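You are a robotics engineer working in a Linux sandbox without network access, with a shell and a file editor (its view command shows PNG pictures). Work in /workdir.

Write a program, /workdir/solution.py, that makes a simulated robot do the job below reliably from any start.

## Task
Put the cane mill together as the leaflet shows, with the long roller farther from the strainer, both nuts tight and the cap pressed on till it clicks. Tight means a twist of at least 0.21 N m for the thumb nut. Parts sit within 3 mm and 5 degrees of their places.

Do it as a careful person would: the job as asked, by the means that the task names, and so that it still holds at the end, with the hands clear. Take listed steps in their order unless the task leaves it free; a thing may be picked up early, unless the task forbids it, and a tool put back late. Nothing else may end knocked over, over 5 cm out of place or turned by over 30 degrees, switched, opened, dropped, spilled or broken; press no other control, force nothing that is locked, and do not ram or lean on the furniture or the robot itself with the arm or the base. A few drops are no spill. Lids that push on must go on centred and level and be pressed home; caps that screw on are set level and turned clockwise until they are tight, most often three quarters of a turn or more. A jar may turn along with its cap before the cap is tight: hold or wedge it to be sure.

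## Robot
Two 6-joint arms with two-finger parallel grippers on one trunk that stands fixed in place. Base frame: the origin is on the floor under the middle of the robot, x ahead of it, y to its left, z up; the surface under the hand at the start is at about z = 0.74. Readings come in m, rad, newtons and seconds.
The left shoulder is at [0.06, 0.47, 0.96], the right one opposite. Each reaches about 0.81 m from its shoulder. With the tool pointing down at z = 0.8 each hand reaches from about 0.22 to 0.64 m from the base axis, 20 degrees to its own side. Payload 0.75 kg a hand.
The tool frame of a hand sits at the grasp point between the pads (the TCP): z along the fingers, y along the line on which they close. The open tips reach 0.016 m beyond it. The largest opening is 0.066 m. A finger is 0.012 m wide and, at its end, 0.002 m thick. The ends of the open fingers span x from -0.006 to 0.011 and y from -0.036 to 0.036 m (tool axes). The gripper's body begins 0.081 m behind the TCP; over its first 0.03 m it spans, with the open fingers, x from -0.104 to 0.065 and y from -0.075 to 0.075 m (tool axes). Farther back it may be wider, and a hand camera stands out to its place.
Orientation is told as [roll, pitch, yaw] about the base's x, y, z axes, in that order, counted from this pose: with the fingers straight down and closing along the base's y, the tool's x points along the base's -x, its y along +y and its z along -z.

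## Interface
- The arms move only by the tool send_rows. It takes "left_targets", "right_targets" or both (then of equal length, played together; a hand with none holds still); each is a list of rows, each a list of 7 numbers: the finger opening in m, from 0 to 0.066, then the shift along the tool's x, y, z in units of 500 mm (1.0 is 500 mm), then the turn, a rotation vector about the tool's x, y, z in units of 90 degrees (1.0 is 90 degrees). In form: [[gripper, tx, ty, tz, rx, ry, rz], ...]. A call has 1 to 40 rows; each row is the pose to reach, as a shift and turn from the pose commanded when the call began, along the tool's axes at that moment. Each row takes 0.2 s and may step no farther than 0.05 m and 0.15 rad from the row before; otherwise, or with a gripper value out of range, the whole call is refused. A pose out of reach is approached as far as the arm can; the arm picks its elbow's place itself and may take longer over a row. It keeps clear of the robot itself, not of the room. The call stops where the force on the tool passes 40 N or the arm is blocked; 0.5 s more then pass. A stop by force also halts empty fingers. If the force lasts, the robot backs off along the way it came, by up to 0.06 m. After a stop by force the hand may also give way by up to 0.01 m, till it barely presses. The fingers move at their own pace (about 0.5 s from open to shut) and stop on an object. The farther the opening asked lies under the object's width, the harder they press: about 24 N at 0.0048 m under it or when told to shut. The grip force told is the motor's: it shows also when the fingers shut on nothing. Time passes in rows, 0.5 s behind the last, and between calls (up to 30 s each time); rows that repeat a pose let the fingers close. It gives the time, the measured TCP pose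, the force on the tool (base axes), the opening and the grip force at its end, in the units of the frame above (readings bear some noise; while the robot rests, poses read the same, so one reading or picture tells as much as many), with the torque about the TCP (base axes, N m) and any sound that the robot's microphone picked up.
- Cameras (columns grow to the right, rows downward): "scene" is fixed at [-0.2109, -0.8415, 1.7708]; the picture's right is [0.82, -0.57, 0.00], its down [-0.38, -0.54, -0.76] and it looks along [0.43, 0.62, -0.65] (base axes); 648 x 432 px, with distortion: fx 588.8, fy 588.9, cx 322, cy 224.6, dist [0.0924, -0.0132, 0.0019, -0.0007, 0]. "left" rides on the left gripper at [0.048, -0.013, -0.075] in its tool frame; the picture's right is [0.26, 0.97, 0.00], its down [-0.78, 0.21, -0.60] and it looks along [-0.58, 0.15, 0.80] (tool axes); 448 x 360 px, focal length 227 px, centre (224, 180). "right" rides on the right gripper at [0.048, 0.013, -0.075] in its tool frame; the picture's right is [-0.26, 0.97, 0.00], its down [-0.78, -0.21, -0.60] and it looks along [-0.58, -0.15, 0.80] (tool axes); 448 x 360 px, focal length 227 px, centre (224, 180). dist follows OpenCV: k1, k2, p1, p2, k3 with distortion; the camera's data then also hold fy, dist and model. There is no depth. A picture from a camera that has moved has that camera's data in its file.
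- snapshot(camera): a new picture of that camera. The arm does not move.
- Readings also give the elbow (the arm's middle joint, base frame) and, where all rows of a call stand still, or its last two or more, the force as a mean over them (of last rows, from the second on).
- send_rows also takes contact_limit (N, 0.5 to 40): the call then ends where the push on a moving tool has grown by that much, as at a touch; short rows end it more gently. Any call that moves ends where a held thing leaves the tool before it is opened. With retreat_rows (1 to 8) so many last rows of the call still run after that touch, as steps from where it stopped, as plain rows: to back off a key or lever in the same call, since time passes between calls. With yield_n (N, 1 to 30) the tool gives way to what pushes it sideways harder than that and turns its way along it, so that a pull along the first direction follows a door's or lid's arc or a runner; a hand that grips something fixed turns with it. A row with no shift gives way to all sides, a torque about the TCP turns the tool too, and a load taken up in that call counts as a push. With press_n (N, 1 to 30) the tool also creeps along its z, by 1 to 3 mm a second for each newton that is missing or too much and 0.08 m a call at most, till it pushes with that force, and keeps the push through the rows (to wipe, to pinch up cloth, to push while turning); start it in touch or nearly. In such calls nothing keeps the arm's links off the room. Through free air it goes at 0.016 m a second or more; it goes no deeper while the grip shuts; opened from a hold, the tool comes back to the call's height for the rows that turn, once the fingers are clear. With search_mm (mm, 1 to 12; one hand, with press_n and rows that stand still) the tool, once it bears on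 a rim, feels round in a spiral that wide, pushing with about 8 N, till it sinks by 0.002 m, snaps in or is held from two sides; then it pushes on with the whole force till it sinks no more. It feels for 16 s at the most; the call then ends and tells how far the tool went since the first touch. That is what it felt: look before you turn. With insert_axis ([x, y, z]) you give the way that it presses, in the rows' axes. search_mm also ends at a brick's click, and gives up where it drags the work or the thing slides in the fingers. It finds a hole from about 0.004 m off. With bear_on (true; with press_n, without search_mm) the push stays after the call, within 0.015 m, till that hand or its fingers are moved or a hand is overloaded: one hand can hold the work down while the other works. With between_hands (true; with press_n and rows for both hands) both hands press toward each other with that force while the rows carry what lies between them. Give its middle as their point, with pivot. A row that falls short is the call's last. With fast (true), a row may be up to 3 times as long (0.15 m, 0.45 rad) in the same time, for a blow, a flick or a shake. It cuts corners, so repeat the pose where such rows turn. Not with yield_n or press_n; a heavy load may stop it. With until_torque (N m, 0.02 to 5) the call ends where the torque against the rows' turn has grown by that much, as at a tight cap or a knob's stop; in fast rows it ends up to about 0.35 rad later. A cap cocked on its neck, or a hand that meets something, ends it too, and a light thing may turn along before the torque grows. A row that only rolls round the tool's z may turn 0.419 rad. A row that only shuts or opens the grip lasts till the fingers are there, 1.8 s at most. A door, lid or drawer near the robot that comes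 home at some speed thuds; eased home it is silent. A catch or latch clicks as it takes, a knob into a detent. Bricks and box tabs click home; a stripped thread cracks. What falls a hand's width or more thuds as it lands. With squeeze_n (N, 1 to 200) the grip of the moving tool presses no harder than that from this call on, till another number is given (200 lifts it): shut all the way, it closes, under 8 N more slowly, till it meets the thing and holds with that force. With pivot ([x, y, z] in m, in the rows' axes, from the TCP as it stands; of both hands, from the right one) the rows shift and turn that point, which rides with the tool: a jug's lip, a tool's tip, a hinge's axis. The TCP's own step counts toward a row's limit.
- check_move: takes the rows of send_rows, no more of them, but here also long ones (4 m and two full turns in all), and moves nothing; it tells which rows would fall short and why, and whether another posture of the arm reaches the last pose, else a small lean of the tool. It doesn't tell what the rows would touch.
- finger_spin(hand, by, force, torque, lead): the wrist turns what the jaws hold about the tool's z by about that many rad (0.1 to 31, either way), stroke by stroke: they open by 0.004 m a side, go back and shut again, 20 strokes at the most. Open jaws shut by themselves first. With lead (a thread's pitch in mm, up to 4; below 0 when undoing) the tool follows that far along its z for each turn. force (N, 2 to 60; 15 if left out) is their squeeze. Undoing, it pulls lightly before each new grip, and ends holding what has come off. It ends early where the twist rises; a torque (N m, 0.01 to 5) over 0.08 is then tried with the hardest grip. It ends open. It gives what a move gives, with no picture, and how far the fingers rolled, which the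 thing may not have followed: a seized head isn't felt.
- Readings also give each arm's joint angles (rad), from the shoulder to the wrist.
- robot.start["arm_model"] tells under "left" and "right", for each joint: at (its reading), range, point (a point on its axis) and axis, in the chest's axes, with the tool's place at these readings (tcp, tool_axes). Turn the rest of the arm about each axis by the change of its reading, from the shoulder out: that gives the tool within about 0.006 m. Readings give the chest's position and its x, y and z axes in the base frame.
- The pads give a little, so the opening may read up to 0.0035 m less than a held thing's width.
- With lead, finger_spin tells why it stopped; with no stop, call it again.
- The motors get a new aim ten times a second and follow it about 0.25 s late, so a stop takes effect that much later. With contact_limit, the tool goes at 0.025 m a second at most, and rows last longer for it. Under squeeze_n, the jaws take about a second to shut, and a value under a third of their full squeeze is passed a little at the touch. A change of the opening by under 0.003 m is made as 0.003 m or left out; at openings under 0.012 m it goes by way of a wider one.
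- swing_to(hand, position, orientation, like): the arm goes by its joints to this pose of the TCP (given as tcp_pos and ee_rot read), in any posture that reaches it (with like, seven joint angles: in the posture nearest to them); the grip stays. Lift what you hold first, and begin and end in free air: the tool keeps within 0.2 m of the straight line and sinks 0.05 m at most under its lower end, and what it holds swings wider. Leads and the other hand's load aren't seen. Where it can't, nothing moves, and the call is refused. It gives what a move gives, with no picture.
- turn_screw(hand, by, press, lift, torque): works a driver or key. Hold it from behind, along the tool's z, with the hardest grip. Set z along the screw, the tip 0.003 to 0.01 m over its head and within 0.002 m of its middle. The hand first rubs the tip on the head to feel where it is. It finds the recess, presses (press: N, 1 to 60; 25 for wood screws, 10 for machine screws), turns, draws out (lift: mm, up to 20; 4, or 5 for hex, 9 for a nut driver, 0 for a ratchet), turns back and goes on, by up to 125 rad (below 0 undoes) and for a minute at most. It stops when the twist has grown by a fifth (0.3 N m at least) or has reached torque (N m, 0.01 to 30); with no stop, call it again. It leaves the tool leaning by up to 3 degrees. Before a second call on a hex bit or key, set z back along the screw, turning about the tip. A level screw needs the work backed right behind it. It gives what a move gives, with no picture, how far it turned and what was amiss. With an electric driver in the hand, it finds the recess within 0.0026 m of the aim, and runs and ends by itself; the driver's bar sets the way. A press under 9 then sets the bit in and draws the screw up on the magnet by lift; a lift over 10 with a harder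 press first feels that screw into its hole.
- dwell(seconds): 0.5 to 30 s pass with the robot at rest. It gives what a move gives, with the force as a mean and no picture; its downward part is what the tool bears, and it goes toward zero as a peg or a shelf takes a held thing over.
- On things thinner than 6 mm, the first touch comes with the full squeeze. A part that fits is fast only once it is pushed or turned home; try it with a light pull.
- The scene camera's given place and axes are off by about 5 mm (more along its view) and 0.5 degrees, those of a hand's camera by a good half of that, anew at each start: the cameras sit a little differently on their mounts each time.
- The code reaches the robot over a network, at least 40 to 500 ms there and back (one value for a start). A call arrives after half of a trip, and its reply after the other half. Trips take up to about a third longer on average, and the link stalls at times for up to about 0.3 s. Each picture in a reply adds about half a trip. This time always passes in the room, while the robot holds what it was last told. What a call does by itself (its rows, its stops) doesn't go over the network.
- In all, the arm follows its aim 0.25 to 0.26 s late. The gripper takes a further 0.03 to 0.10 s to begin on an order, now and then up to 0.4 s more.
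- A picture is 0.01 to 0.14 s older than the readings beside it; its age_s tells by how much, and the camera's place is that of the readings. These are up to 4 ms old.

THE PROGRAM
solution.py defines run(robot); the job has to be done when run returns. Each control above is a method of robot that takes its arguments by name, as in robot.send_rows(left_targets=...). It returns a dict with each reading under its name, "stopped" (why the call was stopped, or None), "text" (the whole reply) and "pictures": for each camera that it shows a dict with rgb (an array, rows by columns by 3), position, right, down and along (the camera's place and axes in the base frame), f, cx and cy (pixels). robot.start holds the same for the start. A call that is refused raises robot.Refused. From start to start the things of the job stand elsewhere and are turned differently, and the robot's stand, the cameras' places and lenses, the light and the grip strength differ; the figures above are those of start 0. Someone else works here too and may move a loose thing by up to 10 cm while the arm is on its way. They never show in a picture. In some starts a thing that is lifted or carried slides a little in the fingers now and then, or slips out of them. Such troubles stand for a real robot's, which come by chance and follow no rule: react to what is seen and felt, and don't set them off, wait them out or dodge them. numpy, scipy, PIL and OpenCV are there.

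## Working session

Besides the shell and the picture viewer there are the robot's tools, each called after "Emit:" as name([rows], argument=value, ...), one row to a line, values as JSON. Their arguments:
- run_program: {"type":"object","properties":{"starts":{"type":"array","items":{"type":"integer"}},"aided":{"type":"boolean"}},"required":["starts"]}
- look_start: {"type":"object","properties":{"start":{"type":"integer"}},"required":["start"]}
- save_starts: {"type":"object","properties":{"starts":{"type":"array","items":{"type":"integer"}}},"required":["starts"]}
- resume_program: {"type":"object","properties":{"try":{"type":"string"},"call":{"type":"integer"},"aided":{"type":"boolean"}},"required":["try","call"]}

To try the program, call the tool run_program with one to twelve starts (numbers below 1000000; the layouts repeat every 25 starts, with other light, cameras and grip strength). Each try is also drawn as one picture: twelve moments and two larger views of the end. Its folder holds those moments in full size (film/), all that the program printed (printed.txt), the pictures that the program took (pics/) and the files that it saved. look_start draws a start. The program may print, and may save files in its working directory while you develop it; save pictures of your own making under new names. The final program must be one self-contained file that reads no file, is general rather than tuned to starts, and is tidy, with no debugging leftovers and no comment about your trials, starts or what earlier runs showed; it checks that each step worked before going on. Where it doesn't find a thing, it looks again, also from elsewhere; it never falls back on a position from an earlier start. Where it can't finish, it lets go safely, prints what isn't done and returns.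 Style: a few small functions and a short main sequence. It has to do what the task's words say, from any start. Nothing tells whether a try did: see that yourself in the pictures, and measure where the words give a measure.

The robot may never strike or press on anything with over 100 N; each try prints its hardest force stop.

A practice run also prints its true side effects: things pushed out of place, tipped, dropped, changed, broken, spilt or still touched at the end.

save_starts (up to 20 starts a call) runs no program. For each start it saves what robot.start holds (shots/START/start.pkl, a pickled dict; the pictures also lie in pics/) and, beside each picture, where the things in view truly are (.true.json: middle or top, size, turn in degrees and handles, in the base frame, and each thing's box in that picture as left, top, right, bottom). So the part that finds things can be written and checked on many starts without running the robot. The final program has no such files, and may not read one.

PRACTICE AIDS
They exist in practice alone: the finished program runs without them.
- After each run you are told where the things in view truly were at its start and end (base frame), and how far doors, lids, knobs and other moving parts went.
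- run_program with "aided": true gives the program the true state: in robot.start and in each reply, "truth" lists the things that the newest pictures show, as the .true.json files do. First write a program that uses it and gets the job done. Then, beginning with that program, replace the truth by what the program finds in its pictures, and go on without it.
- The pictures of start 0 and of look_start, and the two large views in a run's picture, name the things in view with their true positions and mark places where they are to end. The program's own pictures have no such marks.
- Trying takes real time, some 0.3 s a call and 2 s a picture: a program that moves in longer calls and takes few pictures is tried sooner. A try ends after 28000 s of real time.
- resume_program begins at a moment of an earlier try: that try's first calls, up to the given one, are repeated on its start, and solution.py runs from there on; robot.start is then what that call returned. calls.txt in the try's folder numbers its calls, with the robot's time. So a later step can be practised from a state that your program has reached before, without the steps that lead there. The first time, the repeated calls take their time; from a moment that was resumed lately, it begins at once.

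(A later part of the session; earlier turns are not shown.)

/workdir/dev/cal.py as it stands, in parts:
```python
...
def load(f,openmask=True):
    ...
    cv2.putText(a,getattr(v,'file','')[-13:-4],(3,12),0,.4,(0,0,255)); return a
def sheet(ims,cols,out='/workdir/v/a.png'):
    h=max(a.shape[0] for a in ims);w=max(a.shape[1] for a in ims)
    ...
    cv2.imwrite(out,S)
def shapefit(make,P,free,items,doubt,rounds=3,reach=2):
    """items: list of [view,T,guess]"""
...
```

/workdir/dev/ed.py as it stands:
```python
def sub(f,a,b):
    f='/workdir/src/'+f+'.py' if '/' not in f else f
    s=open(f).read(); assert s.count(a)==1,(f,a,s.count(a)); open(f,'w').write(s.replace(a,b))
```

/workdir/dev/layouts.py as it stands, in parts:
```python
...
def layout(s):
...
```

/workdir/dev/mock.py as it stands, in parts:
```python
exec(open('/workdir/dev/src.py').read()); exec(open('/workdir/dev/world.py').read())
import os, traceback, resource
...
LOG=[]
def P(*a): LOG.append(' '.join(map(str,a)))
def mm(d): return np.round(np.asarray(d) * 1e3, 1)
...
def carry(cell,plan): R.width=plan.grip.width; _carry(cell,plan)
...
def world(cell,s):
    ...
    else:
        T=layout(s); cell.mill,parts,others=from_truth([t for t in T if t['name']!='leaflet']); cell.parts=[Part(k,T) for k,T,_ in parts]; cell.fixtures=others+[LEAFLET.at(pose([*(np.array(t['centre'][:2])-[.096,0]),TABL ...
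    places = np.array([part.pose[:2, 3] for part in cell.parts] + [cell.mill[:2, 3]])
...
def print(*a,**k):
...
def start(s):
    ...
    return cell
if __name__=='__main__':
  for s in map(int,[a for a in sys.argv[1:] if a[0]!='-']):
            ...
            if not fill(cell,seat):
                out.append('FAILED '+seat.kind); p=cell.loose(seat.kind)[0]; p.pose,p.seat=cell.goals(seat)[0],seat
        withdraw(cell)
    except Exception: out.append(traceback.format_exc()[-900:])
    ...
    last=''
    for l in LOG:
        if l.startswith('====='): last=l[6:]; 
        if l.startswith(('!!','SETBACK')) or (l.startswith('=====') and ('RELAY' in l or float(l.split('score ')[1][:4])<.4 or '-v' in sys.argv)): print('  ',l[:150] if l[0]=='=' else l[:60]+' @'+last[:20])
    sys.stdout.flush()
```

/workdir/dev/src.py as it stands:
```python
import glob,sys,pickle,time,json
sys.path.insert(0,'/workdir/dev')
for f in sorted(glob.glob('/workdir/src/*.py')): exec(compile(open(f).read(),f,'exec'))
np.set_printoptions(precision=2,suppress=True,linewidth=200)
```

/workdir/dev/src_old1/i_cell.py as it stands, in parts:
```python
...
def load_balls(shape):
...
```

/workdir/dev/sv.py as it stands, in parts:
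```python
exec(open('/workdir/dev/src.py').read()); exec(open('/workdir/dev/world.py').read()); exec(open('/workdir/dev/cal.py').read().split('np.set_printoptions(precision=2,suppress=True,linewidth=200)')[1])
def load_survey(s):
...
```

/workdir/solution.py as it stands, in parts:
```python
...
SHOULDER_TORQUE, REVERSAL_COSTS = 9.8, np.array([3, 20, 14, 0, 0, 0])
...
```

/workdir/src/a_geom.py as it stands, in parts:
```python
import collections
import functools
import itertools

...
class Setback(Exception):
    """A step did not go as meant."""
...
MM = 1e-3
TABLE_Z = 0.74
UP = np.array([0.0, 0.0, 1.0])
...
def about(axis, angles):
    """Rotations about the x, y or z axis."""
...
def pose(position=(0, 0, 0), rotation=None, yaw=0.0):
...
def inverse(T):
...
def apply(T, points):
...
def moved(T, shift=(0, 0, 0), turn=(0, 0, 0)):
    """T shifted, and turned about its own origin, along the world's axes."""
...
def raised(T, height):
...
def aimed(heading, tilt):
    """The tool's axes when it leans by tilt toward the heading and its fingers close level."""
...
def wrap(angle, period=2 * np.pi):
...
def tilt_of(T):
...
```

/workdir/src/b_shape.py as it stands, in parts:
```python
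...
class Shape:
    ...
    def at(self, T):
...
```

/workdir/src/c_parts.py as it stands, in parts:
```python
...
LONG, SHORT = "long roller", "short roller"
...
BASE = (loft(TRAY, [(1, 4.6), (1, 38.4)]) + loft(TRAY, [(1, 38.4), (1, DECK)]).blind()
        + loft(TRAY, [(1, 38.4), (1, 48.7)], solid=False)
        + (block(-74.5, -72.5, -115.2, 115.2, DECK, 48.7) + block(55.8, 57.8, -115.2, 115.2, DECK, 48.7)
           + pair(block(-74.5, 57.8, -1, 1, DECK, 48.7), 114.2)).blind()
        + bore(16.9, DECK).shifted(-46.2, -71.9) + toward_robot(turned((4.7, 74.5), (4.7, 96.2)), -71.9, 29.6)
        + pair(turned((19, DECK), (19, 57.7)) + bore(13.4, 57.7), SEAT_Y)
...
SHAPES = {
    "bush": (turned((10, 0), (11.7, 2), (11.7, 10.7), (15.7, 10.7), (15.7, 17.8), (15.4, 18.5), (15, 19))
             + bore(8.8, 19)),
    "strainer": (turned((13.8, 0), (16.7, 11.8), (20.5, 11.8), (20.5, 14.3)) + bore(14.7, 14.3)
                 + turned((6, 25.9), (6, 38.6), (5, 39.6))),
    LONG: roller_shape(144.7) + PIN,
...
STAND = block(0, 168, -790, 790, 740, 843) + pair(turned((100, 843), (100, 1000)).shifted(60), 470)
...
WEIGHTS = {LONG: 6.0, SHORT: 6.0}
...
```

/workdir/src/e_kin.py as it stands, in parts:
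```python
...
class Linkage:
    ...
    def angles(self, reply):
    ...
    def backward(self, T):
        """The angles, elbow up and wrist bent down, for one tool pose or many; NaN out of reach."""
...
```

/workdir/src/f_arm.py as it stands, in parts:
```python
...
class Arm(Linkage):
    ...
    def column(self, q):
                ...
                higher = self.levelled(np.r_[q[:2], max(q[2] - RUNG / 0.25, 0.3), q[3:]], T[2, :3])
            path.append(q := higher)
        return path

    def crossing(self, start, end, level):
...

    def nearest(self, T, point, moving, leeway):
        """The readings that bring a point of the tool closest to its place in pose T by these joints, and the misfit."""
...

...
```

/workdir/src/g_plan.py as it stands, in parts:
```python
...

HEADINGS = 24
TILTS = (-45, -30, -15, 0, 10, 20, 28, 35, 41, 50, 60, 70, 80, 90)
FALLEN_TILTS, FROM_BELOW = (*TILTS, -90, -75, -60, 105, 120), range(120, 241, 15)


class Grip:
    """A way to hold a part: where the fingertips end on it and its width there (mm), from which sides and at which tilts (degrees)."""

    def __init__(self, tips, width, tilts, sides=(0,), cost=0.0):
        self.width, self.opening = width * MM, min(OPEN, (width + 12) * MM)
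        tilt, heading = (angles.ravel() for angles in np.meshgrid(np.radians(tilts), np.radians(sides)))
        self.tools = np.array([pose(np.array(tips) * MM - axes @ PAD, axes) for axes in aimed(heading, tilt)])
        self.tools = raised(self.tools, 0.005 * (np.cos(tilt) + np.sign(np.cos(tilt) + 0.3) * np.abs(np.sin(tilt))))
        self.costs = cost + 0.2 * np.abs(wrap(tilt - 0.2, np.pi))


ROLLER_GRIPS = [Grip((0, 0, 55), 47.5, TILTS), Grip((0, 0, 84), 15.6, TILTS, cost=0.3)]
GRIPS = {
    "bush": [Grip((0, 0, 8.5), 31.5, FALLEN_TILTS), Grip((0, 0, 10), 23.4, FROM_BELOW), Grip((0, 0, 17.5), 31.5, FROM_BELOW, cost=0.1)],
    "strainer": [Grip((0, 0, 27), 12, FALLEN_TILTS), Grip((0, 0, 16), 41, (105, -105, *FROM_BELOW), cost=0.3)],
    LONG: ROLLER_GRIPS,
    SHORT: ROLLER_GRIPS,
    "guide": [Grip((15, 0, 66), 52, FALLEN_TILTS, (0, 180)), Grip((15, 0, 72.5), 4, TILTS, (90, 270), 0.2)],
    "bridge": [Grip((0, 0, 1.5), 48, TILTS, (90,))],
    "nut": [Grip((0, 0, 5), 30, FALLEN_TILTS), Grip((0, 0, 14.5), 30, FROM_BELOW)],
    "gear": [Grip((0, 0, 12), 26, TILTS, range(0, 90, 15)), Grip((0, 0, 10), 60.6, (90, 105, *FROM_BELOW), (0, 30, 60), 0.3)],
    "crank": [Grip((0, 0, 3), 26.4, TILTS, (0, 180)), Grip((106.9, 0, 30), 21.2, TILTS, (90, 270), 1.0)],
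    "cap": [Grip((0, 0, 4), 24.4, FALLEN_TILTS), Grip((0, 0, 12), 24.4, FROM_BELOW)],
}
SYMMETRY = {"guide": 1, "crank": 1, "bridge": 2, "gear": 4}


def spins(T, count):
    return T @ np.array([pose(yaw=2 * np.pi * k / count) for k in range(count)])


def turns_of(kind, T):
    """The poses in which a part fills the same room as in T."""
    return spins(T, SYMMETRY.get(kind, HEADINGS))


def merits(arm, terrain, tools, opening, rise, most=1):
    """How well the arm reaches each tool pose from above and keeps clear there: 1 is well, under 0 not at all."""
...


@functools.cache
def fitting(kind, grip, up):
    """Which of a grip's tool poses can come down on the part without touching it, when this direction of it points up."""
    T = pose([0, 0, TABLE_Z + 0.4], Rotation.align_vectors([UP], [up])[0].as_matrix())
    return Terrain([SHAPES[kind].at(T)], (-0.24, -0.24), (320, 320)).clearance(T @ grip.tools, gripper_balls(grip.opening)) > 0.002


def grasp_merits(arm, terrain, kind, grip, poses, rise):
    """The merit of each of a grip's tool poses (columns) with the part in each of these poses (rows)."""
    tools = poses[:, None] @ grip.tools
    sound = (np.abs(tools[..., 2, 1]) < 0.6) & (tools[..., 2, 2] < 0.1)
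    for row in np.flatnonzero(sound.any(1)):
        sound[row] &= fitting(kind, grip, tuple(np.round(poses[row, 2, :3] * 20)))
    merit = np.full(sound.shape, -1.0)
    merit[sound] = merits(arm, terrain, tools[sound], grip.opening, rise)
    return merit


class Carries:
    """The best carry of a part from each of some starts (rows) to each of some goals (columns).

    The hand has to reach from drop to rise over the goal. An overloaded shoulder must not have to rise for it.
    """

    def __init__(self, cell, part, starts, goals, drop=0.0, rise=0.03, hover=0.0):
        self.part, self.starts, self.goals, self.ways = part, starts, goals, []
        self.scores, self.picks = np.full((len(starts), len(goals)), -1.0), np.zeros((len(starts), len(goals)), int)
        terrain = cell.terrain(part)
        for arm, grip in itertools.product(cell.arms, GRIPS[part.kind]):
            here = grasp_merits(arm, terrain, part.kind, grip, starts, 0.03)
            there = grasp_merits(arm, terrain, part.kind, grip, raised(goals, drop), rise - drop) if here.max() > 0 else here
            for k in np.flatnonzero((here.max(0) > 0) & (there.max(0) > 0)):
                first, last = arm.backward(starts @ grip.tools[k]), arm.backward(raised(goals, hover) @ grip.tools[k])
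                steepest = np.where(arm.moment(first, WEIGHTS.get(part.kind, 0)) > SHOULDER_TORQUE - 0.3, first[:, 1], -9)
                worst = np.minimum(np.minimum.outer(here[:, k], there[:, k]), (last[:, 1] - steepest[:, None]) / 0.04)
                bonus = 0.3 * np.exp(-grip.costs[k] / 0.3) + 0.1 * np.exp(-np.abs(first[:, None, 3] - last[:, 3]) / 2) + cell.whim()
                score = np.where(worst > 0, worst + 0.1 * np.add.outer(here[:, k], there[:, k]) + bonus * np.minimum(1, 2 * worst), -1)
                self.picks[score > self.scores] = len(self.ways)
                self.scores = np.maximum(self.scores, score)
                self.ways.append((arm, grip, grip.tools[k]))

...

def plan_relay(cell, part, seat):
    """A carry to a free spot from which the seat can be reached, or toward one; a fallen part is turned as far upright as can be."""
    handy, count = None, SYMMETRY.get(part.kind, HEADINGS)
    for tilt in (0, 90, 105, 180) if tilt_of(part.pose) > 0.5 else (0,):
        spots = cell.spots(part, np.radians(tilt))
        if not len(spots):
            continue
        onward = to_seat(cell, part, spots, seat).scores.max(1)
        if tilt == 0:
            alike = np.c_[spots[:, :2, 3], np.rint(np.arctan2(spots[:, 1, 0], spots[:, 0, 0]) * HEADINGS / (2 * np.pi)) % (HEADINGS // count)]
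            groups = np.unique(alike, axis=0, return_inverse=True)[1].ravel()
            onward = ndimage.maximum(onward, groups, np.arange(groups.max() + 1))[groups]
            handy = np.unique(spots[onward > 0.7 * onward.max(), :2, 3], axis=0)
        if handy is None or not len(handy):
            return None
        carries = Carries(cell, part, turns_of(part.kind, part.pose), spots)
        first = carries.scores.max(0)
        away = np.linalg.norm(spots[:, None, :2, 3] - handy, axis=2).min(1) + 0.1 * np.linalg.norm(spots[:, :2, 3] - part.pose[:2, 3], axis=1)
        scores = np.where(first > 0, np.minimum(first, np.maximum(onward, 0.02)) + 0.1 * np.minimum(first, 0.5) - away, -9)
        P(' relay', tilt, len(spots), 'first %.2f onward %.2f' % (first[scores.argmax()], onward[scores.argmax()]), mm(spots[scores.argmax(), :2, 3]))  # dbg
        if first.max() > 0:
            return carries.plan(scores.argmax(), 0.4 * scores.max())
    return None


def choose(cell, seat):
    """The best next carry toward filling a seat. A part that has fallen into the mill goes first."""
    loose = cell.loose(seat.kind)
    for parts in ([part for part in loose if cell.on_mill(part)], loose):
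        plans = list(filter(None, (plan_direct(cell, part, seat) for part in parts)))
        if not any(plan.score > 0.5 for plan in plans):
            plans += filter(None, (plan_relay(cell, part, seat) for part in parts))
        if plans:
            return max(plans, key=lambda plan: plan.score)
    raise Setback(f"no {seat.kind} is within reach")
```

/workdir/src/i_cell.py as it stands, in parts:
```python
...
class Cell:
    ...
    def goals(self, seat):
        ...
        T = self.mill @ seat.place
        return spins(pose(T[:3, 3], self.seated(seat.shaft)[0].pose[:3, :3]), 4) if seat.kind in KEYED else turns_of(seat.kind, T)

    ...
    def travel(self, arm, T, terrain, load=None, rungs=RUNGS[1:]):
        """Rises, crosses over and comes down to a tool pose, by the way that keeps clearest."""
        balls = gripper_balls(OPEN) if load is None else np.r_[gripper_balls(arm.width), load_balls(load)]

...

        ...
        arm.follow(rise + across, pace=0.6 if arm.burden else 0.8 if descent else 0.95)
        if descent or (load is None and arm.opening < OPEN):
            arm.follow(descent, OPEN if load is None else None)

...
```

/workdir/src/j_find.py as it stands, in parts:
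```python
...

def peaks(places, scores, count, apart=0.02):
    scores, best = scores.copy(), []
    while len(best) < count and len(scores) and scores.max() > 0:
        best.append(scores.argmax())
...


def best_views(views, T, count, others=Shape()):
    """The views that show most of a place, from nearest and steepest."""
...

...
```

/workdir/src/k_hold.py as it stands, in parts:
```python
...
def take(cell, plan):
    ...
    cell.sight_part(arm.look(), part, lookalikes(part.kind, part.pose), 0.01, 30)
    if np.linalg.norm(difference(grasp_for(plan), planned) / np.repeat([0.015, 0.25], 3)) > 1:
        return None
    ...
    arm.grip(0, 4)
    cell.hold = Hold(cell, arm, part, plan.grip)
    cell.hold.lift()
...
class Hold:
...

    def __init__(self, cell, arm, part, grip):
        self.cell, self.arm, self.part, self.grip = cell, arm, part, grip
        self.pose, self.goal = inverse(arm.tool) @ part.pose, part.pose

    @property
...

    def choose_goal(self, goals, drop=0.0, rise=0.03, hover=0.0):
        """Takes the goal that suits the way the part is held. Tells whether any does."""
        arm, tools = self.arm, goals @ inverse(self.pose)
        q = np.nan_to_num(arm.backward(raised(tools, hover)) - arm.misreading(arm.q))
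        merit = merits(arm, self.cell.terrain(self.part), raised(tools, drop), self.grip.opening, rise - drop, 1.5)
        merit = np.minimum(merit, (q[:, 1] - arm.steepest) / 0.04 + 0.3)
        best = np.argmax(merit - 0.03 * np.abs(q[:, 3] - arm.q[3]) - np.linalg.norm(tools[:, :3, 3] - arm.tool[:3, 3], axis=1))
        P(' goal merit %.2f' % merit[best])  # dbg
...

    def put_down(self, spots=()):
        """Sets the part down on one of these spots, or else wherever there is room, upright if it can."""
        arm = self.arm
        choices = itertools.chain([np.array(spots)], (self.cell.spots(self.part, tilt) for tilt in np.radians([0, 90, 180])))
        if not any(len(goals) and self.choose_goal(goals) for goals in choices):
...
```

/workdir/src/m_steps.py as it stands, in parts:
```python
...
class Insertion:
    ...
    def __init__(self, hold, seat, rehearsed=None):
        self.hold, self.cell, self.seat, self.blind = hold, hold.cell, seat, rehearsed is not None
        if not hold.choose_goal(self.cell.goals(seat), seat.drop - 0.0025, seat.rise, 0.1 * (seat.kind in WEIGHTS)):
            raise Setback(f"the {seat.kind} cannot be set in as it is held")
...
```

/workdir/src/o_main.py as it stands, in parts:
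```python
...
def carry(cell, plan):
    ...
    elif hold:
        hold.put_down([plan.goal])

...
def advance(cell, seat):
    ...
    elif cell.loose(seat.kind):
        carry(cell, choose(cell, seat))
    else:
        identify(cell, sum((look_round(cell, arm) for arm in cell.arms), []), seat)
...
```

```bash
cd /workdir && python - <<'EOF'
import sys; sys.path.insert(0,'/workdir/dev')
from ed import sub
sub('/workdir/dev/mock.py','''    last=''
    for l in LOG:
        if l.startswith('====='): last=l[6:]; 
''','''    last=''; told=set()
    for l in LOG:
        if l.startswith('====='): last=l[6:]; told=set()
        if l[:8] in told: continue
        told.add(l[:8])
''')
sub('/workdir/dev/mock.py','''p.pose,p.seat=cell.goals(seat)[0],seat
        withdraw''','''p.pose,p.seat=cell.goals(seat)[0],seat; cell.hold=None
                for a in cell.arms: a.burden=0
        withdraw''')
EOF
cat > dev/top.py <<'EOF'
exec(open('/workdir/dev/mock.py').read().split("if __name__")[0])
exec(open('/workdir/dev/cal.py').read().split('def sheet')[1].split('def shapefit')[0].join(['def sheet','']))
def top(cell,label,marks=()):
    g=Terrain(cell.fixtures+cell.shapes()).ground; im=cv2.applyColorMap(np.clip((g-TABLE_Z)**.5*550,0,255).astype(np.uint8),cv2.COLORMAP_TURBO); im[g<TABLE_Z+.001]=255
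    px=lambda p:(int((p[1]+.72)/.0015),int((p[0]-.05)/.0015))
    for a in cell.arms:
        for r in (.6,.7): cv2.circle(im,px(a.shoulder),int(r/.0015),(160,160,160),1)
    for m in marks: cv2.circle(im,px(m),22,(0,0,255),2)
    im=im[100:500,110:850][::-1,::-1].copy(); cv2.putText(im,label,(5,20),0,.7,(0,0,0),2); return im
if __name__=='__main__':
    ims=[]
    for a in sys.argv[1:]:
        s,k=a.split(':'); cell=start(int(s)); world(cell,int(s)); ims.append(top(cell,a,[p.pose[:3,3] for p in cell.parts if p.kind.startswith(k)]))
    sheet(ims,2)
EOF
python dev/top.py 0:nut 3:str 4:gear 6:crank 9:bridge 18:str 24:bridge 11:long; python - <<'EOF'
import sys; sys.path.insert(0,'/workdir/dev')
from layouts import *
for s in (17,20): print(s,[t['name'] for t in layout(s)])
EOF
```

```text
17 ['bronze bush', 'bronze bush', 'bronze bush', 'juice strainer', 'feed guide', 'long roller', 'mill gear', 'short roller', 'mill gear', 'mill bridge', 'mill crank', 'thumb nut', 'thumb nut', 'shaft cap', 'cane mill base', 'roller holder']
20 ['bronze bush', 'bronze bush', 'bronze bush', 'bronze bush', 'juice strainer', 'feed guide', 'long roller', 'mill gear', 'short roller', 'mill gear', 'mill bridge', 'mill crank', 'thumb nut', 'thumb nut', 'shaft cap', 'roller holder']
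```

View /workdir/v/a.png

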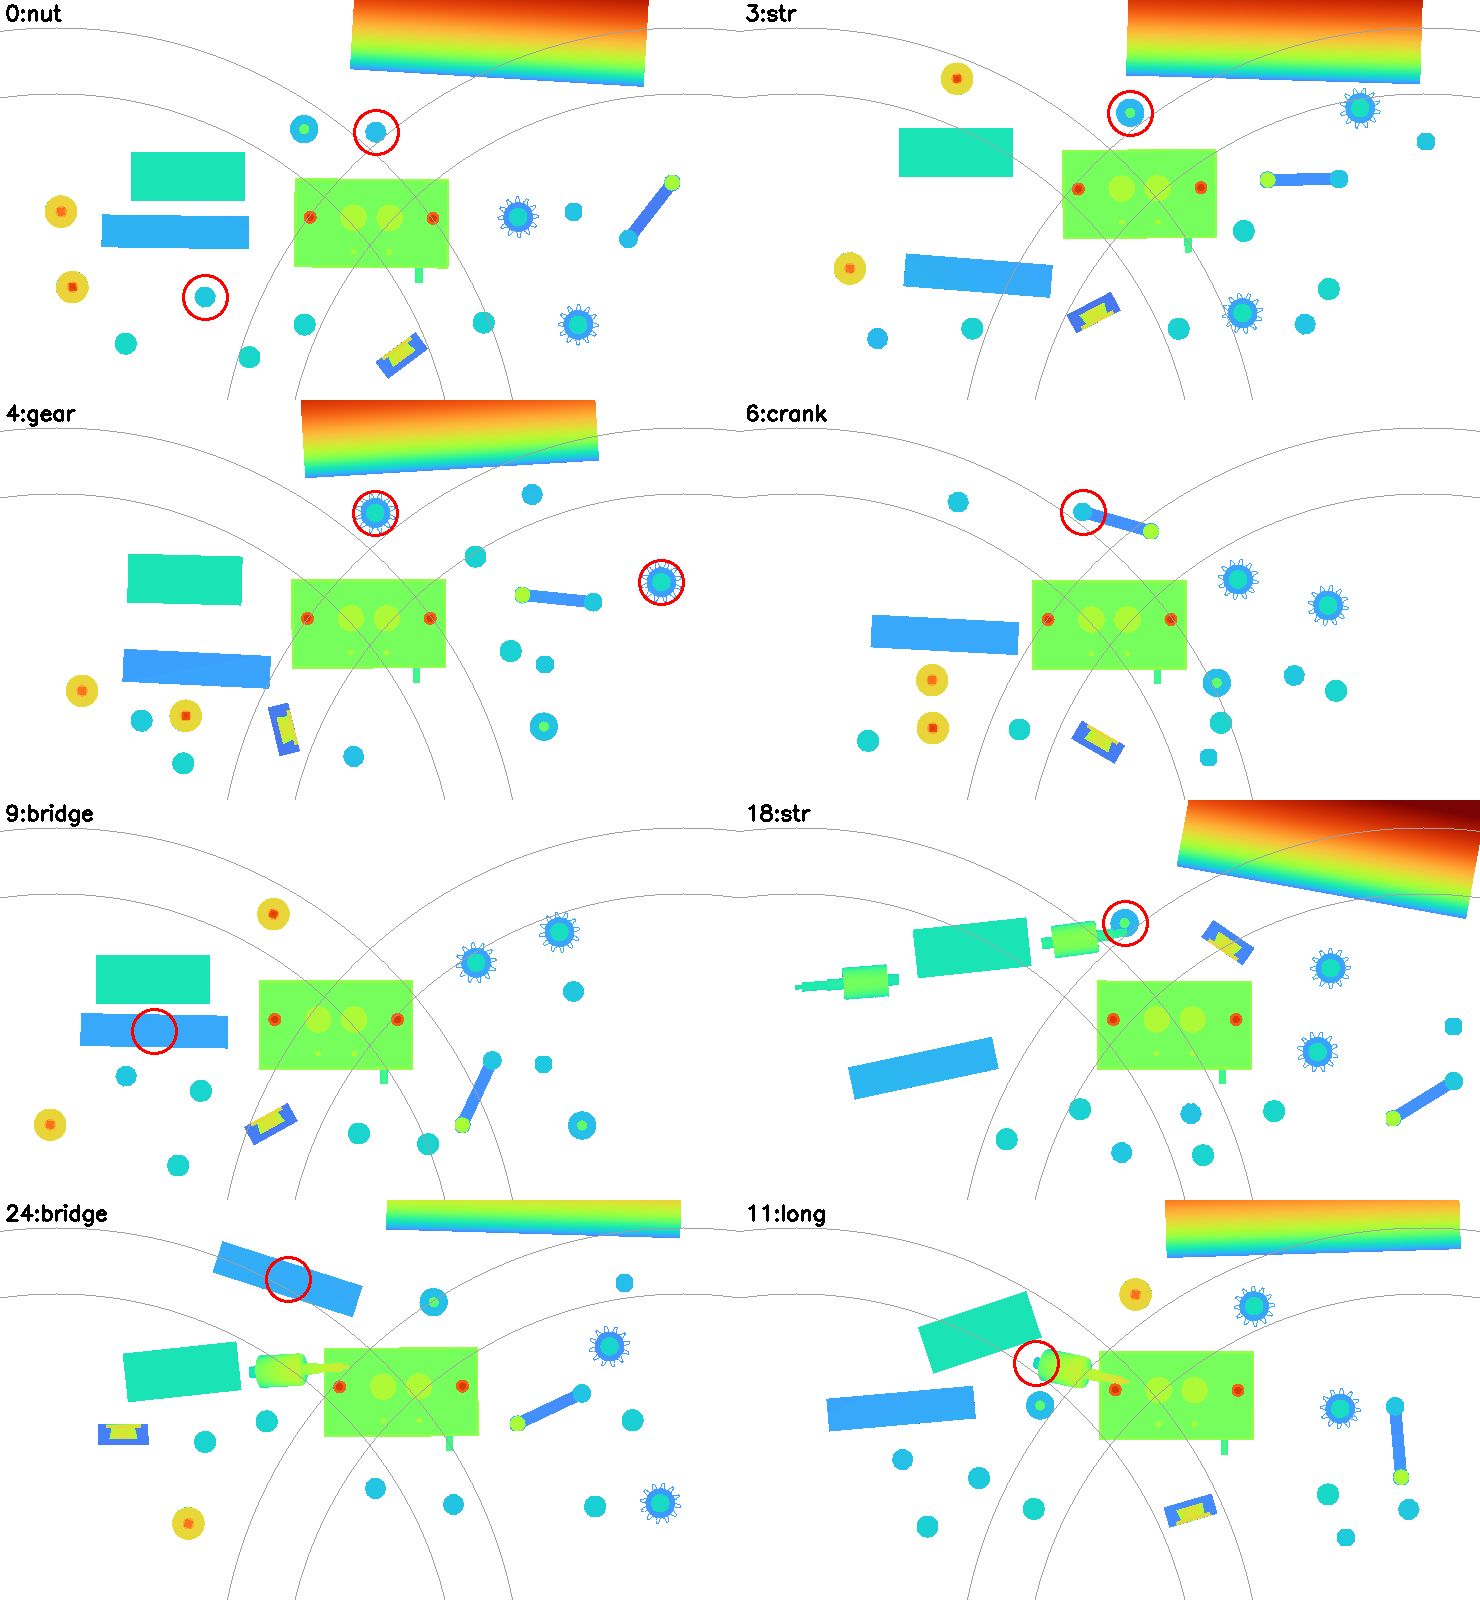

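```bash
cd /workdir && cat > /tmp/q.py <<'EOF'
exec(open('/workdir/dev/mock.py').read().split("if __name__")[0])
np.set_printoptions(precision=2)
def best(cell,p,tips,width,rolls=(0,),label=''):
    ter=cell.terrain(p); out=[]
    for arm in cell.arms:
        c=apply(p.pose,np.array(tips)*MM); d=c-arm.shoulder; az=np.arctan2(d[1],d[0])
        H,Ti,Ro=[a.ravel() for a in np.meshgrid(az+np.radians(np.arange(-50,51,4)),np.radians(np.arange(30,75,2)),np.radians(rolls))]
        ax=aimed(H,Ti)@about(2,Ro)
        tools=np.array([pose(c-R@PAD,R) for R in ax]); tools=raised(tools,c[2]-np.min((tools[:,None,2,:3]*TIP_CORNERS).sum(-1),1)-tools[:,2,3])
        q=arm.backward(tools); e=arm.ease(q); ok=np.flatnonzero(e>-.3)
        if not len(ok): out.append('%s r%.3f none'%(arm.side[0],np.hypot(*d[:2]))); continue
        cl=arm.clearance(ter,tools[ok],gripper_balls(min(OPEN,(width+12)*MM))); m=np.minimum(e[ok],(cl-.001)/.008); i=m.argmax(); j=ok[i]
        out.append('%s r%.3f merit %.2f ease %.2f clear %.0f head %.0f tilt %.0f roll %.0f q1 %.2f q4 %.2f n%d'%(arm.side[0],np.hypot(*d[:2]),m[i],e[j],cl[i]*1e3,np.degrees(H[j]-az),np.degrees(Ti[j]),np.degrees(Ro[j]),q[j,1],q[j,4],(m>0).sum()))
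    print(label,p.kind,*out,sep=' | ')
for s,k,tips,w in [(0,'nut',(0,0,5),30),(0,'nut',(0,0,9),30),(3,'strainer',(0,0,27),12),(3,'strainer',(0,0,32),12),(18,'strainer',(0,0,32),12),(4,'gear',(0,0,12),26),(4,'gear',(0,0,16),26),(6,'crank',(0,0,8),26),(6,'crank',(106.9,0,35),21)]:
    cell=start(s); world(cell,s); p=max([p for p in cell.parts if p.kind==k],key=lambda p:min(np.linalg.norm(p.pose[:3,3]-a.shoulder) for a in cell.arms))
    best(cell,p,tips,w,(0,180),f'{s} {tips}')
    best(cell,p,tips,w,(-40,-20,20,40,140,160,200,220),'   rolled')
EOF
python /tmp/q.py
```

```text
0 (0, 0, 5) | nut | l r0.723 merit -1.94 ease -0.21 clear -15 head -18 tilt 44 roll 0 q1 1.24 q4 0.58 n0 | r r0.711 merit -0.14 ease -0.14 clear 1 head 30 tilt 48 roll 0 q1 1.23 q4 0.66 n0
   rolled | nut | l r0.723 merit -1.16 ease -0.25 clear -8 head -22 tilt 46 roll 20 q1 1.25 q4 0.59 n0 | r r0.711 merit -0.13 ease -0.13 clear 1 head 22 tilt 40 roll -20 q1 1.23 q4 0.68 n0
0 (0, 0, 9) | nut | l r0.723 merit -1.16 ease -0.24 clear -8 head -26 tilt 50 roll 0 q1 1.25 q4 0.59 n0 | r r0.711 merit -0.03 ease -0.01 clear 1 head 30 tilt 50 roll 0 q1 1.21 q4 0.63 n0
   rolled | nut | l r0.723 merit -0.66 ease -0.18 clear -4 head -22 tilt 46 roll 20 q1 1.24 q4 0.59 n0 | r r0.711 merit -0.03 ease 0.01 clear 1 head 22 tilt 40 roll 160 q1 1.21 q4 0.66 n0
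3 (0, 0, 27) | strainer | l r0.759 merit -3.15 ease -0.26 clear -24 head -6 tilt 60 roll 0 q1 1.25 q4 0.17 n0 | r r0.719 merit 0.07 ease 0.07 clear 2 head -2 tilt 38 roll 0 q1 1.20 q4 0.67 n1
   rolled | strainer | l r0.759 merit -2.90 ease -0.28 clear -22 head -6 tilt 60 roll -40 q1 1.25 q4 0.17 n0 | r r0.719 merit 0.03 ease 0.04 clear 1 head -6 tilt 38 roll 20 q1 1.21 q4 0.68 n2
3 (0, 0, 32) | strainer | l r0.759 merit -2.72 ease -0.23 clear -21 head -6 tilt 58 roll 0 q1 1.25 q4 0.23 n0 | r r0.719 merit 0.15 ease 0.24 clear 2 head -10 tilt 40 roll 0 q1 1.18 q4 0.63 n7
   rolled | strainer | l r0.759 merit -2.28 ease -0.30 clear -17 head -10 tilt 60 roll -40 q1 1.26 q4 0.25 n0 | r r0.719 merit 0.20 ease 0.23 clear 3 head -10 tilt 40 roll -20 q1 1.18 q4 0.63 n26
18 (0, 0, 32) | strainer | l r0.742 merit 0.25 ease 0.25 clear 3 head -6 tilt 52 roll 0 q1 1.17 q4 0.31 n14 | r r0.712 merit 0.45 ease 0.45 clear 5 head -14 tilt 40 roll 0 q1 1.14 q4 0.62 n94
   rolled | strainer | l r0.742 merit 0.03 ease 0.13 clear 1 head 14 tilt 52 roll 200 q1 1.19 q4 0.39 n1 | r r0.712 merit 0.77 ease 0.77 clear 7 head 2 tilt 42 roll 20 q1 1.10 q4 0.47 n190
4 (0, 0, 12) | gear | l r0.744 merit -0.16 ease -0.16 clear 2 head -10 tilt 54 roll 0 q1 1.24 q4 0.30 n0 | r r0.733 merit 0.19 ease 0.19 clear 4 head 10 tilt 52 roll 0 q1 1.18 q4 0.30 n11
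   rolled | gear | l r0.744 merit -0.17 ease -0.17 clear 0 head -14 tilt 62 roll -20 q1 1.24 q4 0.29 n0 | r r0.733 merit 0.09 ease 0.12 clear 2 head 14 tilt 54 roll 20 q1 1.19 q4 0.33 n7
4 (0, 0, 16) | gear | l r0.744 merit -0.03 ease -0.03 clear 2 head -10 tilt 56 roll 0 q1 1.22 q4 0.26 n0 | r r0.733 merit 0.30 ease 0.30 clear 6 head 10 tilt 54 roll 0 q1 1.17 q4 0.26 n17
   rolled | gear | l r0.744 merit -0.10 ease -0.10 clear 2 head -14 tilt 62 roll -20 q1 1.23 q4 0.29 n0 | r r0.733 merit 0.10 ease 0.10 clear 6 head 18 tilt 58 roll 20 q1 1.20 q4 0.37 n10
6 (0, 0, 8) | crank | l r0.715 merit 0.56 ease 0.56 clear 6 head -10 tilt 48 roll 0 q1 1.13 q4 0.32 n48 | r r0.766 none
   rolled | crank | l r0.715 merit 0.40 ease 0.40 clear 4 head -18 tilt 50 roll -20 q1 1.15 q4 0.41 n51 | r r0.766 none
6 (106.9, 0, 35) | crank | l r0.760 merit -1.73 ease -0.28 clear -13 head 6 tilt 56 roll 0 q1 1.25 q4 0.30 n0 | r r0.678 merit 1.32 ease 1.32 clear 14 head 30 tilt 48 roll 0 q1 1.01 q4 0.59 n346
   rolled | crank | l r0.760 merit -1.05 ease -0.27 clear -7 head 6 tilt 56 roll -40 q1 1.25 q4 0.29 n0 | r r0.678 merit 1.34 ease 1.34 clear 20 head 30 tilt 46 roll 220 q1 1.01 q4 0.59 n1338
```

```bash
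cd /workdir && python - <<'EOF'
import sys; sys.path.insert(0,'/workdir/dev')
from ed import sub
sub('a_geom','import collections\n','import collections\nimport copy\n')
# ---- grips
s=open('src/g_plan.py').read()
a=s.index('HEADINGS = 24'); b=s.index('def merits(')
s=s[:a]+'''HEADINGS = 24
TILTS = (-48, -40, -30, -15, 0, 10, 20, 28, 35, 41, 47, 53, 60, 70, 80, 90)
FALLEN_TILTS, FROM_BELOW, FAR_TILTS = (*TILTS, -90, -75, -60, 105, 120), range(120, 241, 15), (-44, -40, *range(36, 60, 2))


class Grip:
    """A way to hold a part: where the fingertips end on it and its width there (mm), at which tilts and from which sides (degrees)."""

    def __init__(self, tips, width, tilts, sides=(0,), cost=0.0, inside=False):
        self.width, self.opening, self.inside = width * MM, min(OPEN, (width + 12) * MM), inside
        tilt, heading = (angles.ravel() for angles in np.meshgrid(np.radians(tilts), np.radians(sides)))
        self.tools = np.array([pose(np.array(tips) * MM - axes @ PAD, axes) for axes in aimed(heading, tilt)])
        self.tools = raised(self.tools, 0.005 * (np.cos(tilt) + np.sign(np.cos(tilt) + 0.3) * np.abs(np.sin(tilt))))
        self.costs = cost + 0.2 * np.abs(wrap(tilt - 0.2, np.pi))


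ROLLER_GRIPS = [Grip((0, 0, 50), 47.5, FALLEN_TILTS), Grip((0, 0, 84), 15.6, FALLEN_TILTS, cost=0.3)]
GRIPS = {
    "bush": [Grip((0, 0, 8.5), 31.5, FALLEN_TILTS), Grip((0, 0, 13), 31.5, FAR_TILTS, cost=1),
             Grip((0, 0, 10), 23.4, FROM_BELOW), Grip((0, 0, 17.5), 31.5, FROM_BELOW, cost=0.1)],
    "strainer": [Grip((0, 0, 27), 12, FALLEN_TILTS), Grip((0, 0, 33), 12, FAR_TILTS, cost=1),
                 Grip((0, 0, 16), 41, (105, -105, *FROM_BELOW), cost=0.3)],
    LONG: ROLLER_GRIPS,
    SHORT: ROLLER_GRIPS,
    "guide": [Grip((15, 0, 66), 52, FALLEN_TILTS, (0, 180)), Grip((15, 0, 72.5), 4, TILTS, (90, 270), 0.2)],
    "bridge": [Grip((0, 0, 1.5), 48, TILTS, (90,)), Grip((0, 0, 3), 33, (-20, -10, 0, 10, 20, 28, 35, 41, 47), cost=0.6, inside=True)],
    "nut": [Grip((0, 0, 5), 30, FALLEN_TILTS), Grip((0, 0, 11), 30, FAR_TILTS, cost=1), Grip((0, 0, 14.5), 30, FROM_BELOW)],
    "gear": [Grip((0, 0, 12), 26, TILTS, range(0, 90, 15)), Grip((0, 0, 16), 26, FAR_TILTS, range(0, 90, 5), 1),
             Grip((0, 0, 10), 60.6, (90, 105, *FROM_BELOW), (0, 30, 60), 0.3)],
    "crank": [Grip((45, 0, 1.2), 16.6, TILTS, (0, 180)), Grip((106.9, 0, 30), 21.2, TILTS, range(0, 360, 15), 1)],
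    "cap": [Grip((0, 0, 4), 24.4, FALLEN_TILTS), Grip((0, 0, 10), 24.4, FAR_TILTS, cost=1), Grip((0, 0, 12), 24.4, FROM_BELOW)],
}
SYMMETRY = {"guide": 1, "crank": 1, "bridge": 2, "gear": 4}


def spins(T, count):
    return T @ np.array([pose(yaw=2 * np.pi * k / count) for k in range(count)])


def turns_of(kind, T, count=3 * HEADINGS):
    """The poses in which a part fills the same room as in T; so many of them if it is round."""
    return spins(T, SYMMETRY.get(kind, count))


'''+s[b:]
a=s.index('@functools.cache\ndef fitting'); b=s.index('def plan_relay')
s=s[:a]+'''@functools.cache
def fitting(kind, grip, up):
    """Which of a grip's tool poses can come down on the part without touching it, when this direction of it points up."""
    T = pose([0, 0, TABLE_Z + 0.4], Rotation.align_vectors([UP], [up])[0].as_matrix())
    balls = BODY_BALLS if grip.inside else gripper_balls(grip.opening)
    return Terrain([SHAPES[kind].at(T)], (-0.24, -0.24), (320, 320)).clearance(T @ grip.tools, balls) > 0.002


def grasp_merits(arm, terrain, kind, grip, poses, rise=0.03, wanted=True):
    """The merit of each of a grip's tool poses (columns) with the part in each of these poses (rows)."""
    tools = poses[:, None] @ grip.tools
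    sound = (np.abs(tools[..., 2, 1]) < 0.6) & (tools[..., 2, 2] < 0.1) & wanted
    for row in np.flatnonzero(sound.any(1)):
        sound[row] &= fitting(kind, grip, tuple(np.round(poses[row, 2, :3] * 20)))
    merit = np.full(sound.shape, -1.0)
    merit[sound] = merits(arm, terrain, tools[sound], grip.opening, rise)
    return merit


Plan = collections.namedtuple("Plan", "score ease part arm grip tool start goal seat")


class Carries:
    """The best carry of a part from each of some starts (rows) to each of some goals (columns), which are a seat's or on the table.

    An overloaded shoulder must not have to rise for it.
    """

    def __init__(self, cell, part, starts, goals, seat=None):
        self.cell, self.part, self.starts, self.goals, self.seat, self.ways = cell, part, starts, goals, seat, []
        self.scores, self.picks = np.full((len(starts), len(goals)), -1.0), np.zeros((len(starts), len(goals)), int)
        self.terrain, (drop, rise, hover) = cell.terrain(part), heights_at(seat)
        for arm, grip in itertools.product(cell.arms, GRIPS[part.kind]):
            here, there = self.ends(arm, grip, [(starts, 0.03), (raised(goals, drop), rise - drop)])
            for k in np.flatnonzero((here.max(0) > 0) & (there.max(0) > 0)):
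                first, last = arm.backward(starts @ grip.tools[k]), arm.backward(raised(goals, hover) @ grip.tools[k])
                steepest = np.where(arm.moment(first, WEIGHTS.get(part.kind, 0)) > SHOULDER_TORQUE - 0.3, first[:, 1], -9)
                worst = np.minimum(np.minimum.outer(here[:, k], there[:, k]), (last[:, 1] - steepest[:, None]) / 0.04)
                bonus = 0.3 * np.exp(-grip.costs[k] / 0.3) + 0.1 * np.exp(-np.abs(first[:, None, 3] - last[:, 3]) / 2) + cell.whim()
                score = np.minimum(worst, 1 - 0.5 * grip.costs[k].clip(0, 1)) + 0.1 * np.add.outer(here[:, k], there[:, k])
                score = np.where(worst > 0, score + bonus * np.minimum(1, 2 * worst), -1)
                self.picks[score > self.scores] = len(self.ways)
                self.scores = np.maximum(self.scores, score)
                self.ways.append((here[:, k], arm, grip, grip.tools[k]))

    def ends(self, arm, grip, sides):
        """The grasps' merits at the starts and at the goals. Where there are many poses, only the likely grasps are judged."""
        found, wanted = {}, True
        for side in np.argsort([len(poses) for poses, _ in sides]):
            found[side] = grasp_merits(arm, self.terrain, self.part.kind, grip, *sides[side], wanted)
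            worth = found[side].max(0) - 0.01 * grip.costs
            wanted = (worth > 0) & (np.argsort(np.argsort(-worth)) < 10 + 3000 // len(sides[1 - side][0]))
        return found[0], found[1]

    def hazard(self, plan):
        """What a heavy part risks on its way, as the arm cannot lift it freely."""
        ghost = copy.copy(plan.arm)
        ghost.burden, ghost.width, ghost.q = WEIGHTS[plan.part.kind], plan.grip.width, plan.arm.readings_for(plan.start @ plan.tool)
        end = raised(plan.goal @ plan.tool, self.seat.rise if self.seat else 0)
        return max(ghost.route(end, self.terrain, SHAPES[plan.part.kind].at(inverse(plan.tool)), RUNGS[1:])[0] - 3, 0) / 20

    def best(self, scores):
        """The plan for the goal that scores best once its hazard is taken off, if any is left."""
        plans = []
        for goal in peaks(np.c_[self.goals[:, :2, 3], 0.05 * self.goals[:, :2, 0]], scores, 25):
            if all(plan.score < scores[goal] for plan in plans):
                start = self.scores[:, goal].argmax()
                eases, *way = self.ways[self.picks[start, goal]]
                plan = Plan(scores[goal], eases[start], self.part, *way, self.starts[start], self.goals[goal], self.seat)
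                plans.append(plan._replace(score=plan.score - self.hazard(plan)) if self.part.kind in WEIGHTS else plan)
        return best_of(plans)


def best_of(plans):
    return max((plan for plan in plans if plan and plan.score > 0), key=lambda plan: plan.score, default=None)


def heights_at(seat):
    """The heights over a goal from and to which the hand has to reach, and that at which a heavy part arrives."""
    return (seat.drop - 0.0025, seat.rise, 0.07 * (seat.kind in WEIGHTS)) if seat else (0.0, 0.03, 0.0)


def plan_direct(cell, part, seat):
    carries = Carries(cell, part, turns_of(part.kind, part.pose), cell.goals(seat), seat)
    return carries.best(carries.scores.max(0))


'''+s[b:]
a=s.index('def plan_relay')
s=s[:a]+'''def plan_relay(cell, part, seat):
    """A carry to a free spot from which the seat can be reached, or toward one; a fallen part is turned as far upright as can be."""
    handy, count = (), SYMMETRY.get(part.kind, HEADINGS)
    for tilt in (0, 90, 105, 180) if tilt_of(part.pose) > 0.5 else (0,):
        spots = cell.spots(part, np.radians(tilt))
        if not len(spots):
            continue
        onward = Carries(cell, part, spots, cell.goals(seat), seat).scores.max(1)
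        if tilt == 0:
            alike = np.c_[spots[:, :2, 3], np.rint(np.arctan2(spots[:, 1, 0], spots[:, 0, 0]) * HEADINGS / (2 * np.pi)) % (HEADINGS // count)]
            groups = np.unique(alike, axis=0, return_inverse=True)[1].ravel()
            onward = ndimage.maximum(onward, groups, np.arange(groups.max() + 1))[groups]
            handy = np.unique(spots[onward > 0.7 * onward.max(), :2, 3], axis=0)
        if not len(handy):
            return None
        carries = Carries(cell, part, turns_of(part.kind, part.pose), spots)
        first = carries.scores.max(0)
        away = np.linalg.norm(spots[:, None, :2, 3] - handy, axis=2).min(1) + 0.1 * np.linalg.norm(spots[:, :2, 3] - part.pose[:2, 3], axis=1)
        scores = 0.3 * np.minimum(first, 0.8) + 0.7 * np.clip(onward, 0, 1) * np.clip(10 * first, 0, 1) + 0.3 * np.exp(-away / 0.15)
        plan = carries.best(scores * (first > 0))
        P(' relay', tilt, len(spots), 'first %.2f onward %.2f' % (first[scores.argmax()], onward[scores.argmax()]), plan and (round(plan.score, 2), mm(plan.goal[:2, 3])))  # dbg
        if plan:
            return plan._replace(score=0.4 * plan.score * min(1, 0.1 + plan.ease))
    return None


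def shut_in(cell, part):
    """Whether a loose part will be hard to reach by its turn, with the mill built up in front of it."""
    turn = max(index for index, seat in enumerate(SEATS) if seat.kind == part.kind)
    terrain = Terrain([STAND, BASE.at(cell.mill)] + cell.fixtures + [SHAPES[seat.kind].at(cell.mill @ seat.place) for seat in SEATS[:turn]])
    return turn > 5 and all(grasp_merits(arm, terrain, part.kind, grip, turns_of(part.kind, part.pose)).max() < 0.3
                            for arm in cell.arms for grip in GRIPS[part.kind])


def choose(cell, seat):
    """The best next carry toward filling a seat. A part that has fallen into the mill goes first; one that is in the way is moved."""
    loose = cell.loose(seat.kind)
    for parts in ([part for part in loose if cell.on_mill(part)], loose):
        plan = best_of(plan_direct(cell, part, seat) for part in parts)
        if not plan or plan.score < 0.5:
            plan = best_of([plan] + [plan_relay(cell, part, seat) for part in parts])
        if plan:
            return plan
    raise Setback(f"no {seat.kind} is within reach")
'''
open('src/g_plan.py','w').write(s)

# ---- route in Arm
sub('f_arm','''            path.append(q := higher)
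        return path
''','''            path.append(q := higher if self.ease(higher) > min(self.ease(q), -0.3) else q)
        return path
''')
sub('f_arm','''    def nearest(self, T, point, moving, leeway):''','''    def risks(self, path, terrain, balls):
        """What each step of a path risks by closeness, by a joint's end, or by an overloaded shoulder having to rise."""
        path = np.array(path)
        stalls = (np.diff(path[:, 1], prepend=path[0, 1]) < -0.005) & (self.moment(path, self.burden) > SHOULDER_TORQUE + 0.3)
        ends = np.any((path < self.limits[:, 0]) | (path > self.limits[:, 1] + 0.02), 1)
        return 5 * np.exp(-self.clearance(terrain, np.array([self.true_pose(q) for q in path]), balls) / 0.008) + 10 * (stalls | ends)

    def route(self, T, terrain, load, rungs):
        """The way to a tool pose that risks least, crossing over at one of these rungs: its risk, its rise and crossing, and its descent."""
        balls = gripper_balls(OPEN) if load is None else np.r_[gripper_balls(self.width), load_balls(load)]
        up, down, ways = self.column(self.q), self.column(self.readings_for(T)), []
        up_risks, down_risks = (np.minimum(risks, 1 + 9 * (risks > 10)) + 0.05 for risks in
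                                (self.risks(up, terrain, balls), self.risks(down[::-1], terrain, balls)[::-1]))
        for i, j in itertools.product(rungs, rungs):
            risk = up_risks[:i + 1].sum() + down_risks[:j + 1].sum()
            if all(risk < way[0] for way in ways):
                across = self.crossing(up[i], down[j], load is not None)
                ways.append((risk + self.risks(across, terrain, balls).sum(), up[1:i + 1] + across, down[:j][::-1]))
        return min(ways, key=lambda way: way[0])

    def nearest(self, T, point, moving, leeway):''')
s=open('src/i_cell.py').read()
a=s.index('        balls = gripper_balls(OPEN) if load is None'); b=s.index('        if descent or (load is None')
s=s[:a]+'''        risk, across, descent = arm.route(T, terrain, load, rungs)
        if rungs[0]: P(' travel risk %.1f' % risk, len(across), len(descent))  # dbg
        arm.follow(across, pace=0.6 if arm.burden else 0.8 if descent else 0.95)
'''+s[b:]
open('src/i_cell.py','w').write(s)
sub('i_cell','''        return spins(pose(T[:3, 3], self.seated(seat.shaft)[0].pose[:3, :3]), 4) if seat.kind in KEYED else turns_of(seat.kind, T)''',
'''        for shaft in self.seated(seat.shaft):
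            T[:3, :3] = shaft.pose[:3, :3]
        return spins(T, 4) if seat.kind in KEYED else turns_of(seat.kind, T, 2 * HEADINGS)''')
# peaks moves to geometry
s=open('src/j_find.py').read(); a=s.index('def peaks('); b=s.index('def best_views'); pk=s[a:b]; open('src/j_find.py','w').write(s[:a]+s[b:])
s=open('src/a_geom.py').read(); open('src/a_geom.py','w').write(s.rstrip('\n')+'\n\n\n'+pk.replace('apart=0.02):\n','apart=0.02):\n    """The numbers of the places with the best scores above zero, no two of them close together."""\n'))
# ---- hold
sub('k_hold','''np.repeat([0.015, 0.25], 3)) > 1:''','''np.repeat([np.clip(0.015 * plan.ease, 0.003, 0.015), 0.25], 3)) > 1:''')
sub('k_hold','''Hold(cell, arm, part, plan.grip)''','''Hold(cell, plan)''')
sub('k_hold','''    def __init__(self, cell, arm, part, grip):
        self.cell, self.arm, self.part, self.grip = cell, arm, part, grip
        self.pose, self.goal = inverse(arm.tool) @ part.pose, part.pose
''','''    def __init__(self, cell, plan):
        self.cell, self.arm, self.part, self.grip, self.meant = cell, plan.arm, plan.part, plan.grip, plan.goal @ plan.tool
        self.pose, self.goal = inverse(self.arm.tool) @ self.part.pose, self.part.pose
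''')
sub('k_hold','''    def choose_goal(self, goals, drop=0.0, rise=0.03, hover=0.0):
        """Takes the goal that suits the way the part is held. Tells whether any does."""
        arm, tools = self.arm, goals @ inverse(self.pose)
''','''    def choose_goal(self, goals, seat=None):
        """Takes the goal that suits the way the part is held, as near as can be to the one meant. Tells whether any does."""
        arm, tools, (drop, rise, hover) = self.arm, goals @ inverse(self.pose), heights_at(seat)
''')
sub('k_hold','''        best = np.argmax(merit - 0.03 * np.abs(q[:, 3] - arm.q[3]) - np.linalg.norm(tools[:, :3, 3] - arm.tool[:3, 3], axis=1))''',
'''        best = np.argmax(np.minimum(merit, 0.6) - np.linalg.norm((tools - self.meant) * [0.4, 0.4, 0.4, 1], axis=(1, 2)))''')
sub('k_hold','''    def put_down(self, spots=()):
        """Sets the part down on one of these spots, or else wherever there is room, upright if it can."""
        arm = self.arm
        choices = itertools.chain([np.array(spots)], (''','''    def put_down(self, spots=()):
        """Sets the part down on one of these spots, or else wherever there is room, upright if it can."""
        arm = self.arm
        choices = itertools.chain([spots], (''')
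sub('m_steps','''self.cell.goals(seat), seat.drop - 0.0025, seat.rise, 0.1 * (seat.kind in WEIGHTS)):''','''self.cell.goals(seat), seat):''')
sub('o_main','''hold.put_down([plan.goal])''','''hold.put_down(turns_of(plan.part.kind, plan.goal))''')
sub('o_main','''        carry(cell, choose(cell, seat))
''','''        carry(cell, plan_ahead(cell, seat) or choose(cell, seat))
''')
sub('g_plan','''def choose(cell, seat):''','''def plan_ahead(cell, seat):
    """While the mill is still low, a carry that fetches a part out from behind it."""
    parts = [part for part in cell.parts if seat is SEATS[0] and cell.setbacks < 4 and shut_in(cell, part)]
    return best_of(plan_relay(cell, part, next(seat for seat in SEATS[5:] if seat.kind == part.kind)) for part in parts)


def choose(cell, seat):''')
sub('/workdir/dev/mock.py','''        T=layout(s); cell.mill''','''        T=layout(s)+([dict(name='cane mill base',centre=json.load(open('/workdir/dev/base20.json')),yaw=0)] if s==20 else []); cell.mill''')
EOF
python - <<'EOF'
import json,glob
for f in glob.glob('/workdir/shots/20/pics/*.true.json')+glob.glob('/workdir/shots/45/pics/*.true.json'):
    d=json.load(open(f)); d=d if isinstance(d,list) else d.get('things',d)
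    print(f,[(t['name'],t.get('centre')) for t in d if 'base' in t['name'] or 'holder' in t['name']])
EOF
```

```text
/workdir/shots/20/pics/000_scene.true.json [('roller holder', [0.58, 0.325, 0.752])]
/workdir/shots/20/pics/000_right.true.json [('roller holder', [0.58, 0.325, 0.752])]
/workdir/shots/20/pics/000_left.true.json [('roller holder', [0.58, 0.325, 0.752])]
```

Emit:
save_starts(starts=[42,45,67,70])

```text
shots/42: start.pkl, pics/000_scene.true.json, pics/000_right.true.json, pics/000_left.true.json
shots/45: start.pkl, pics/000_scene.true.json, pics/000_right.true.json, pics/000_left.true.json
shots/67: start.pkl, pics/000_scene.true.json, pics/000_right.true.json, pics/000_left.true.json
shots/70: start.pkl, pics/000_scene.true.json, pics/000_right.true.json, pics/000_left.true.json
```

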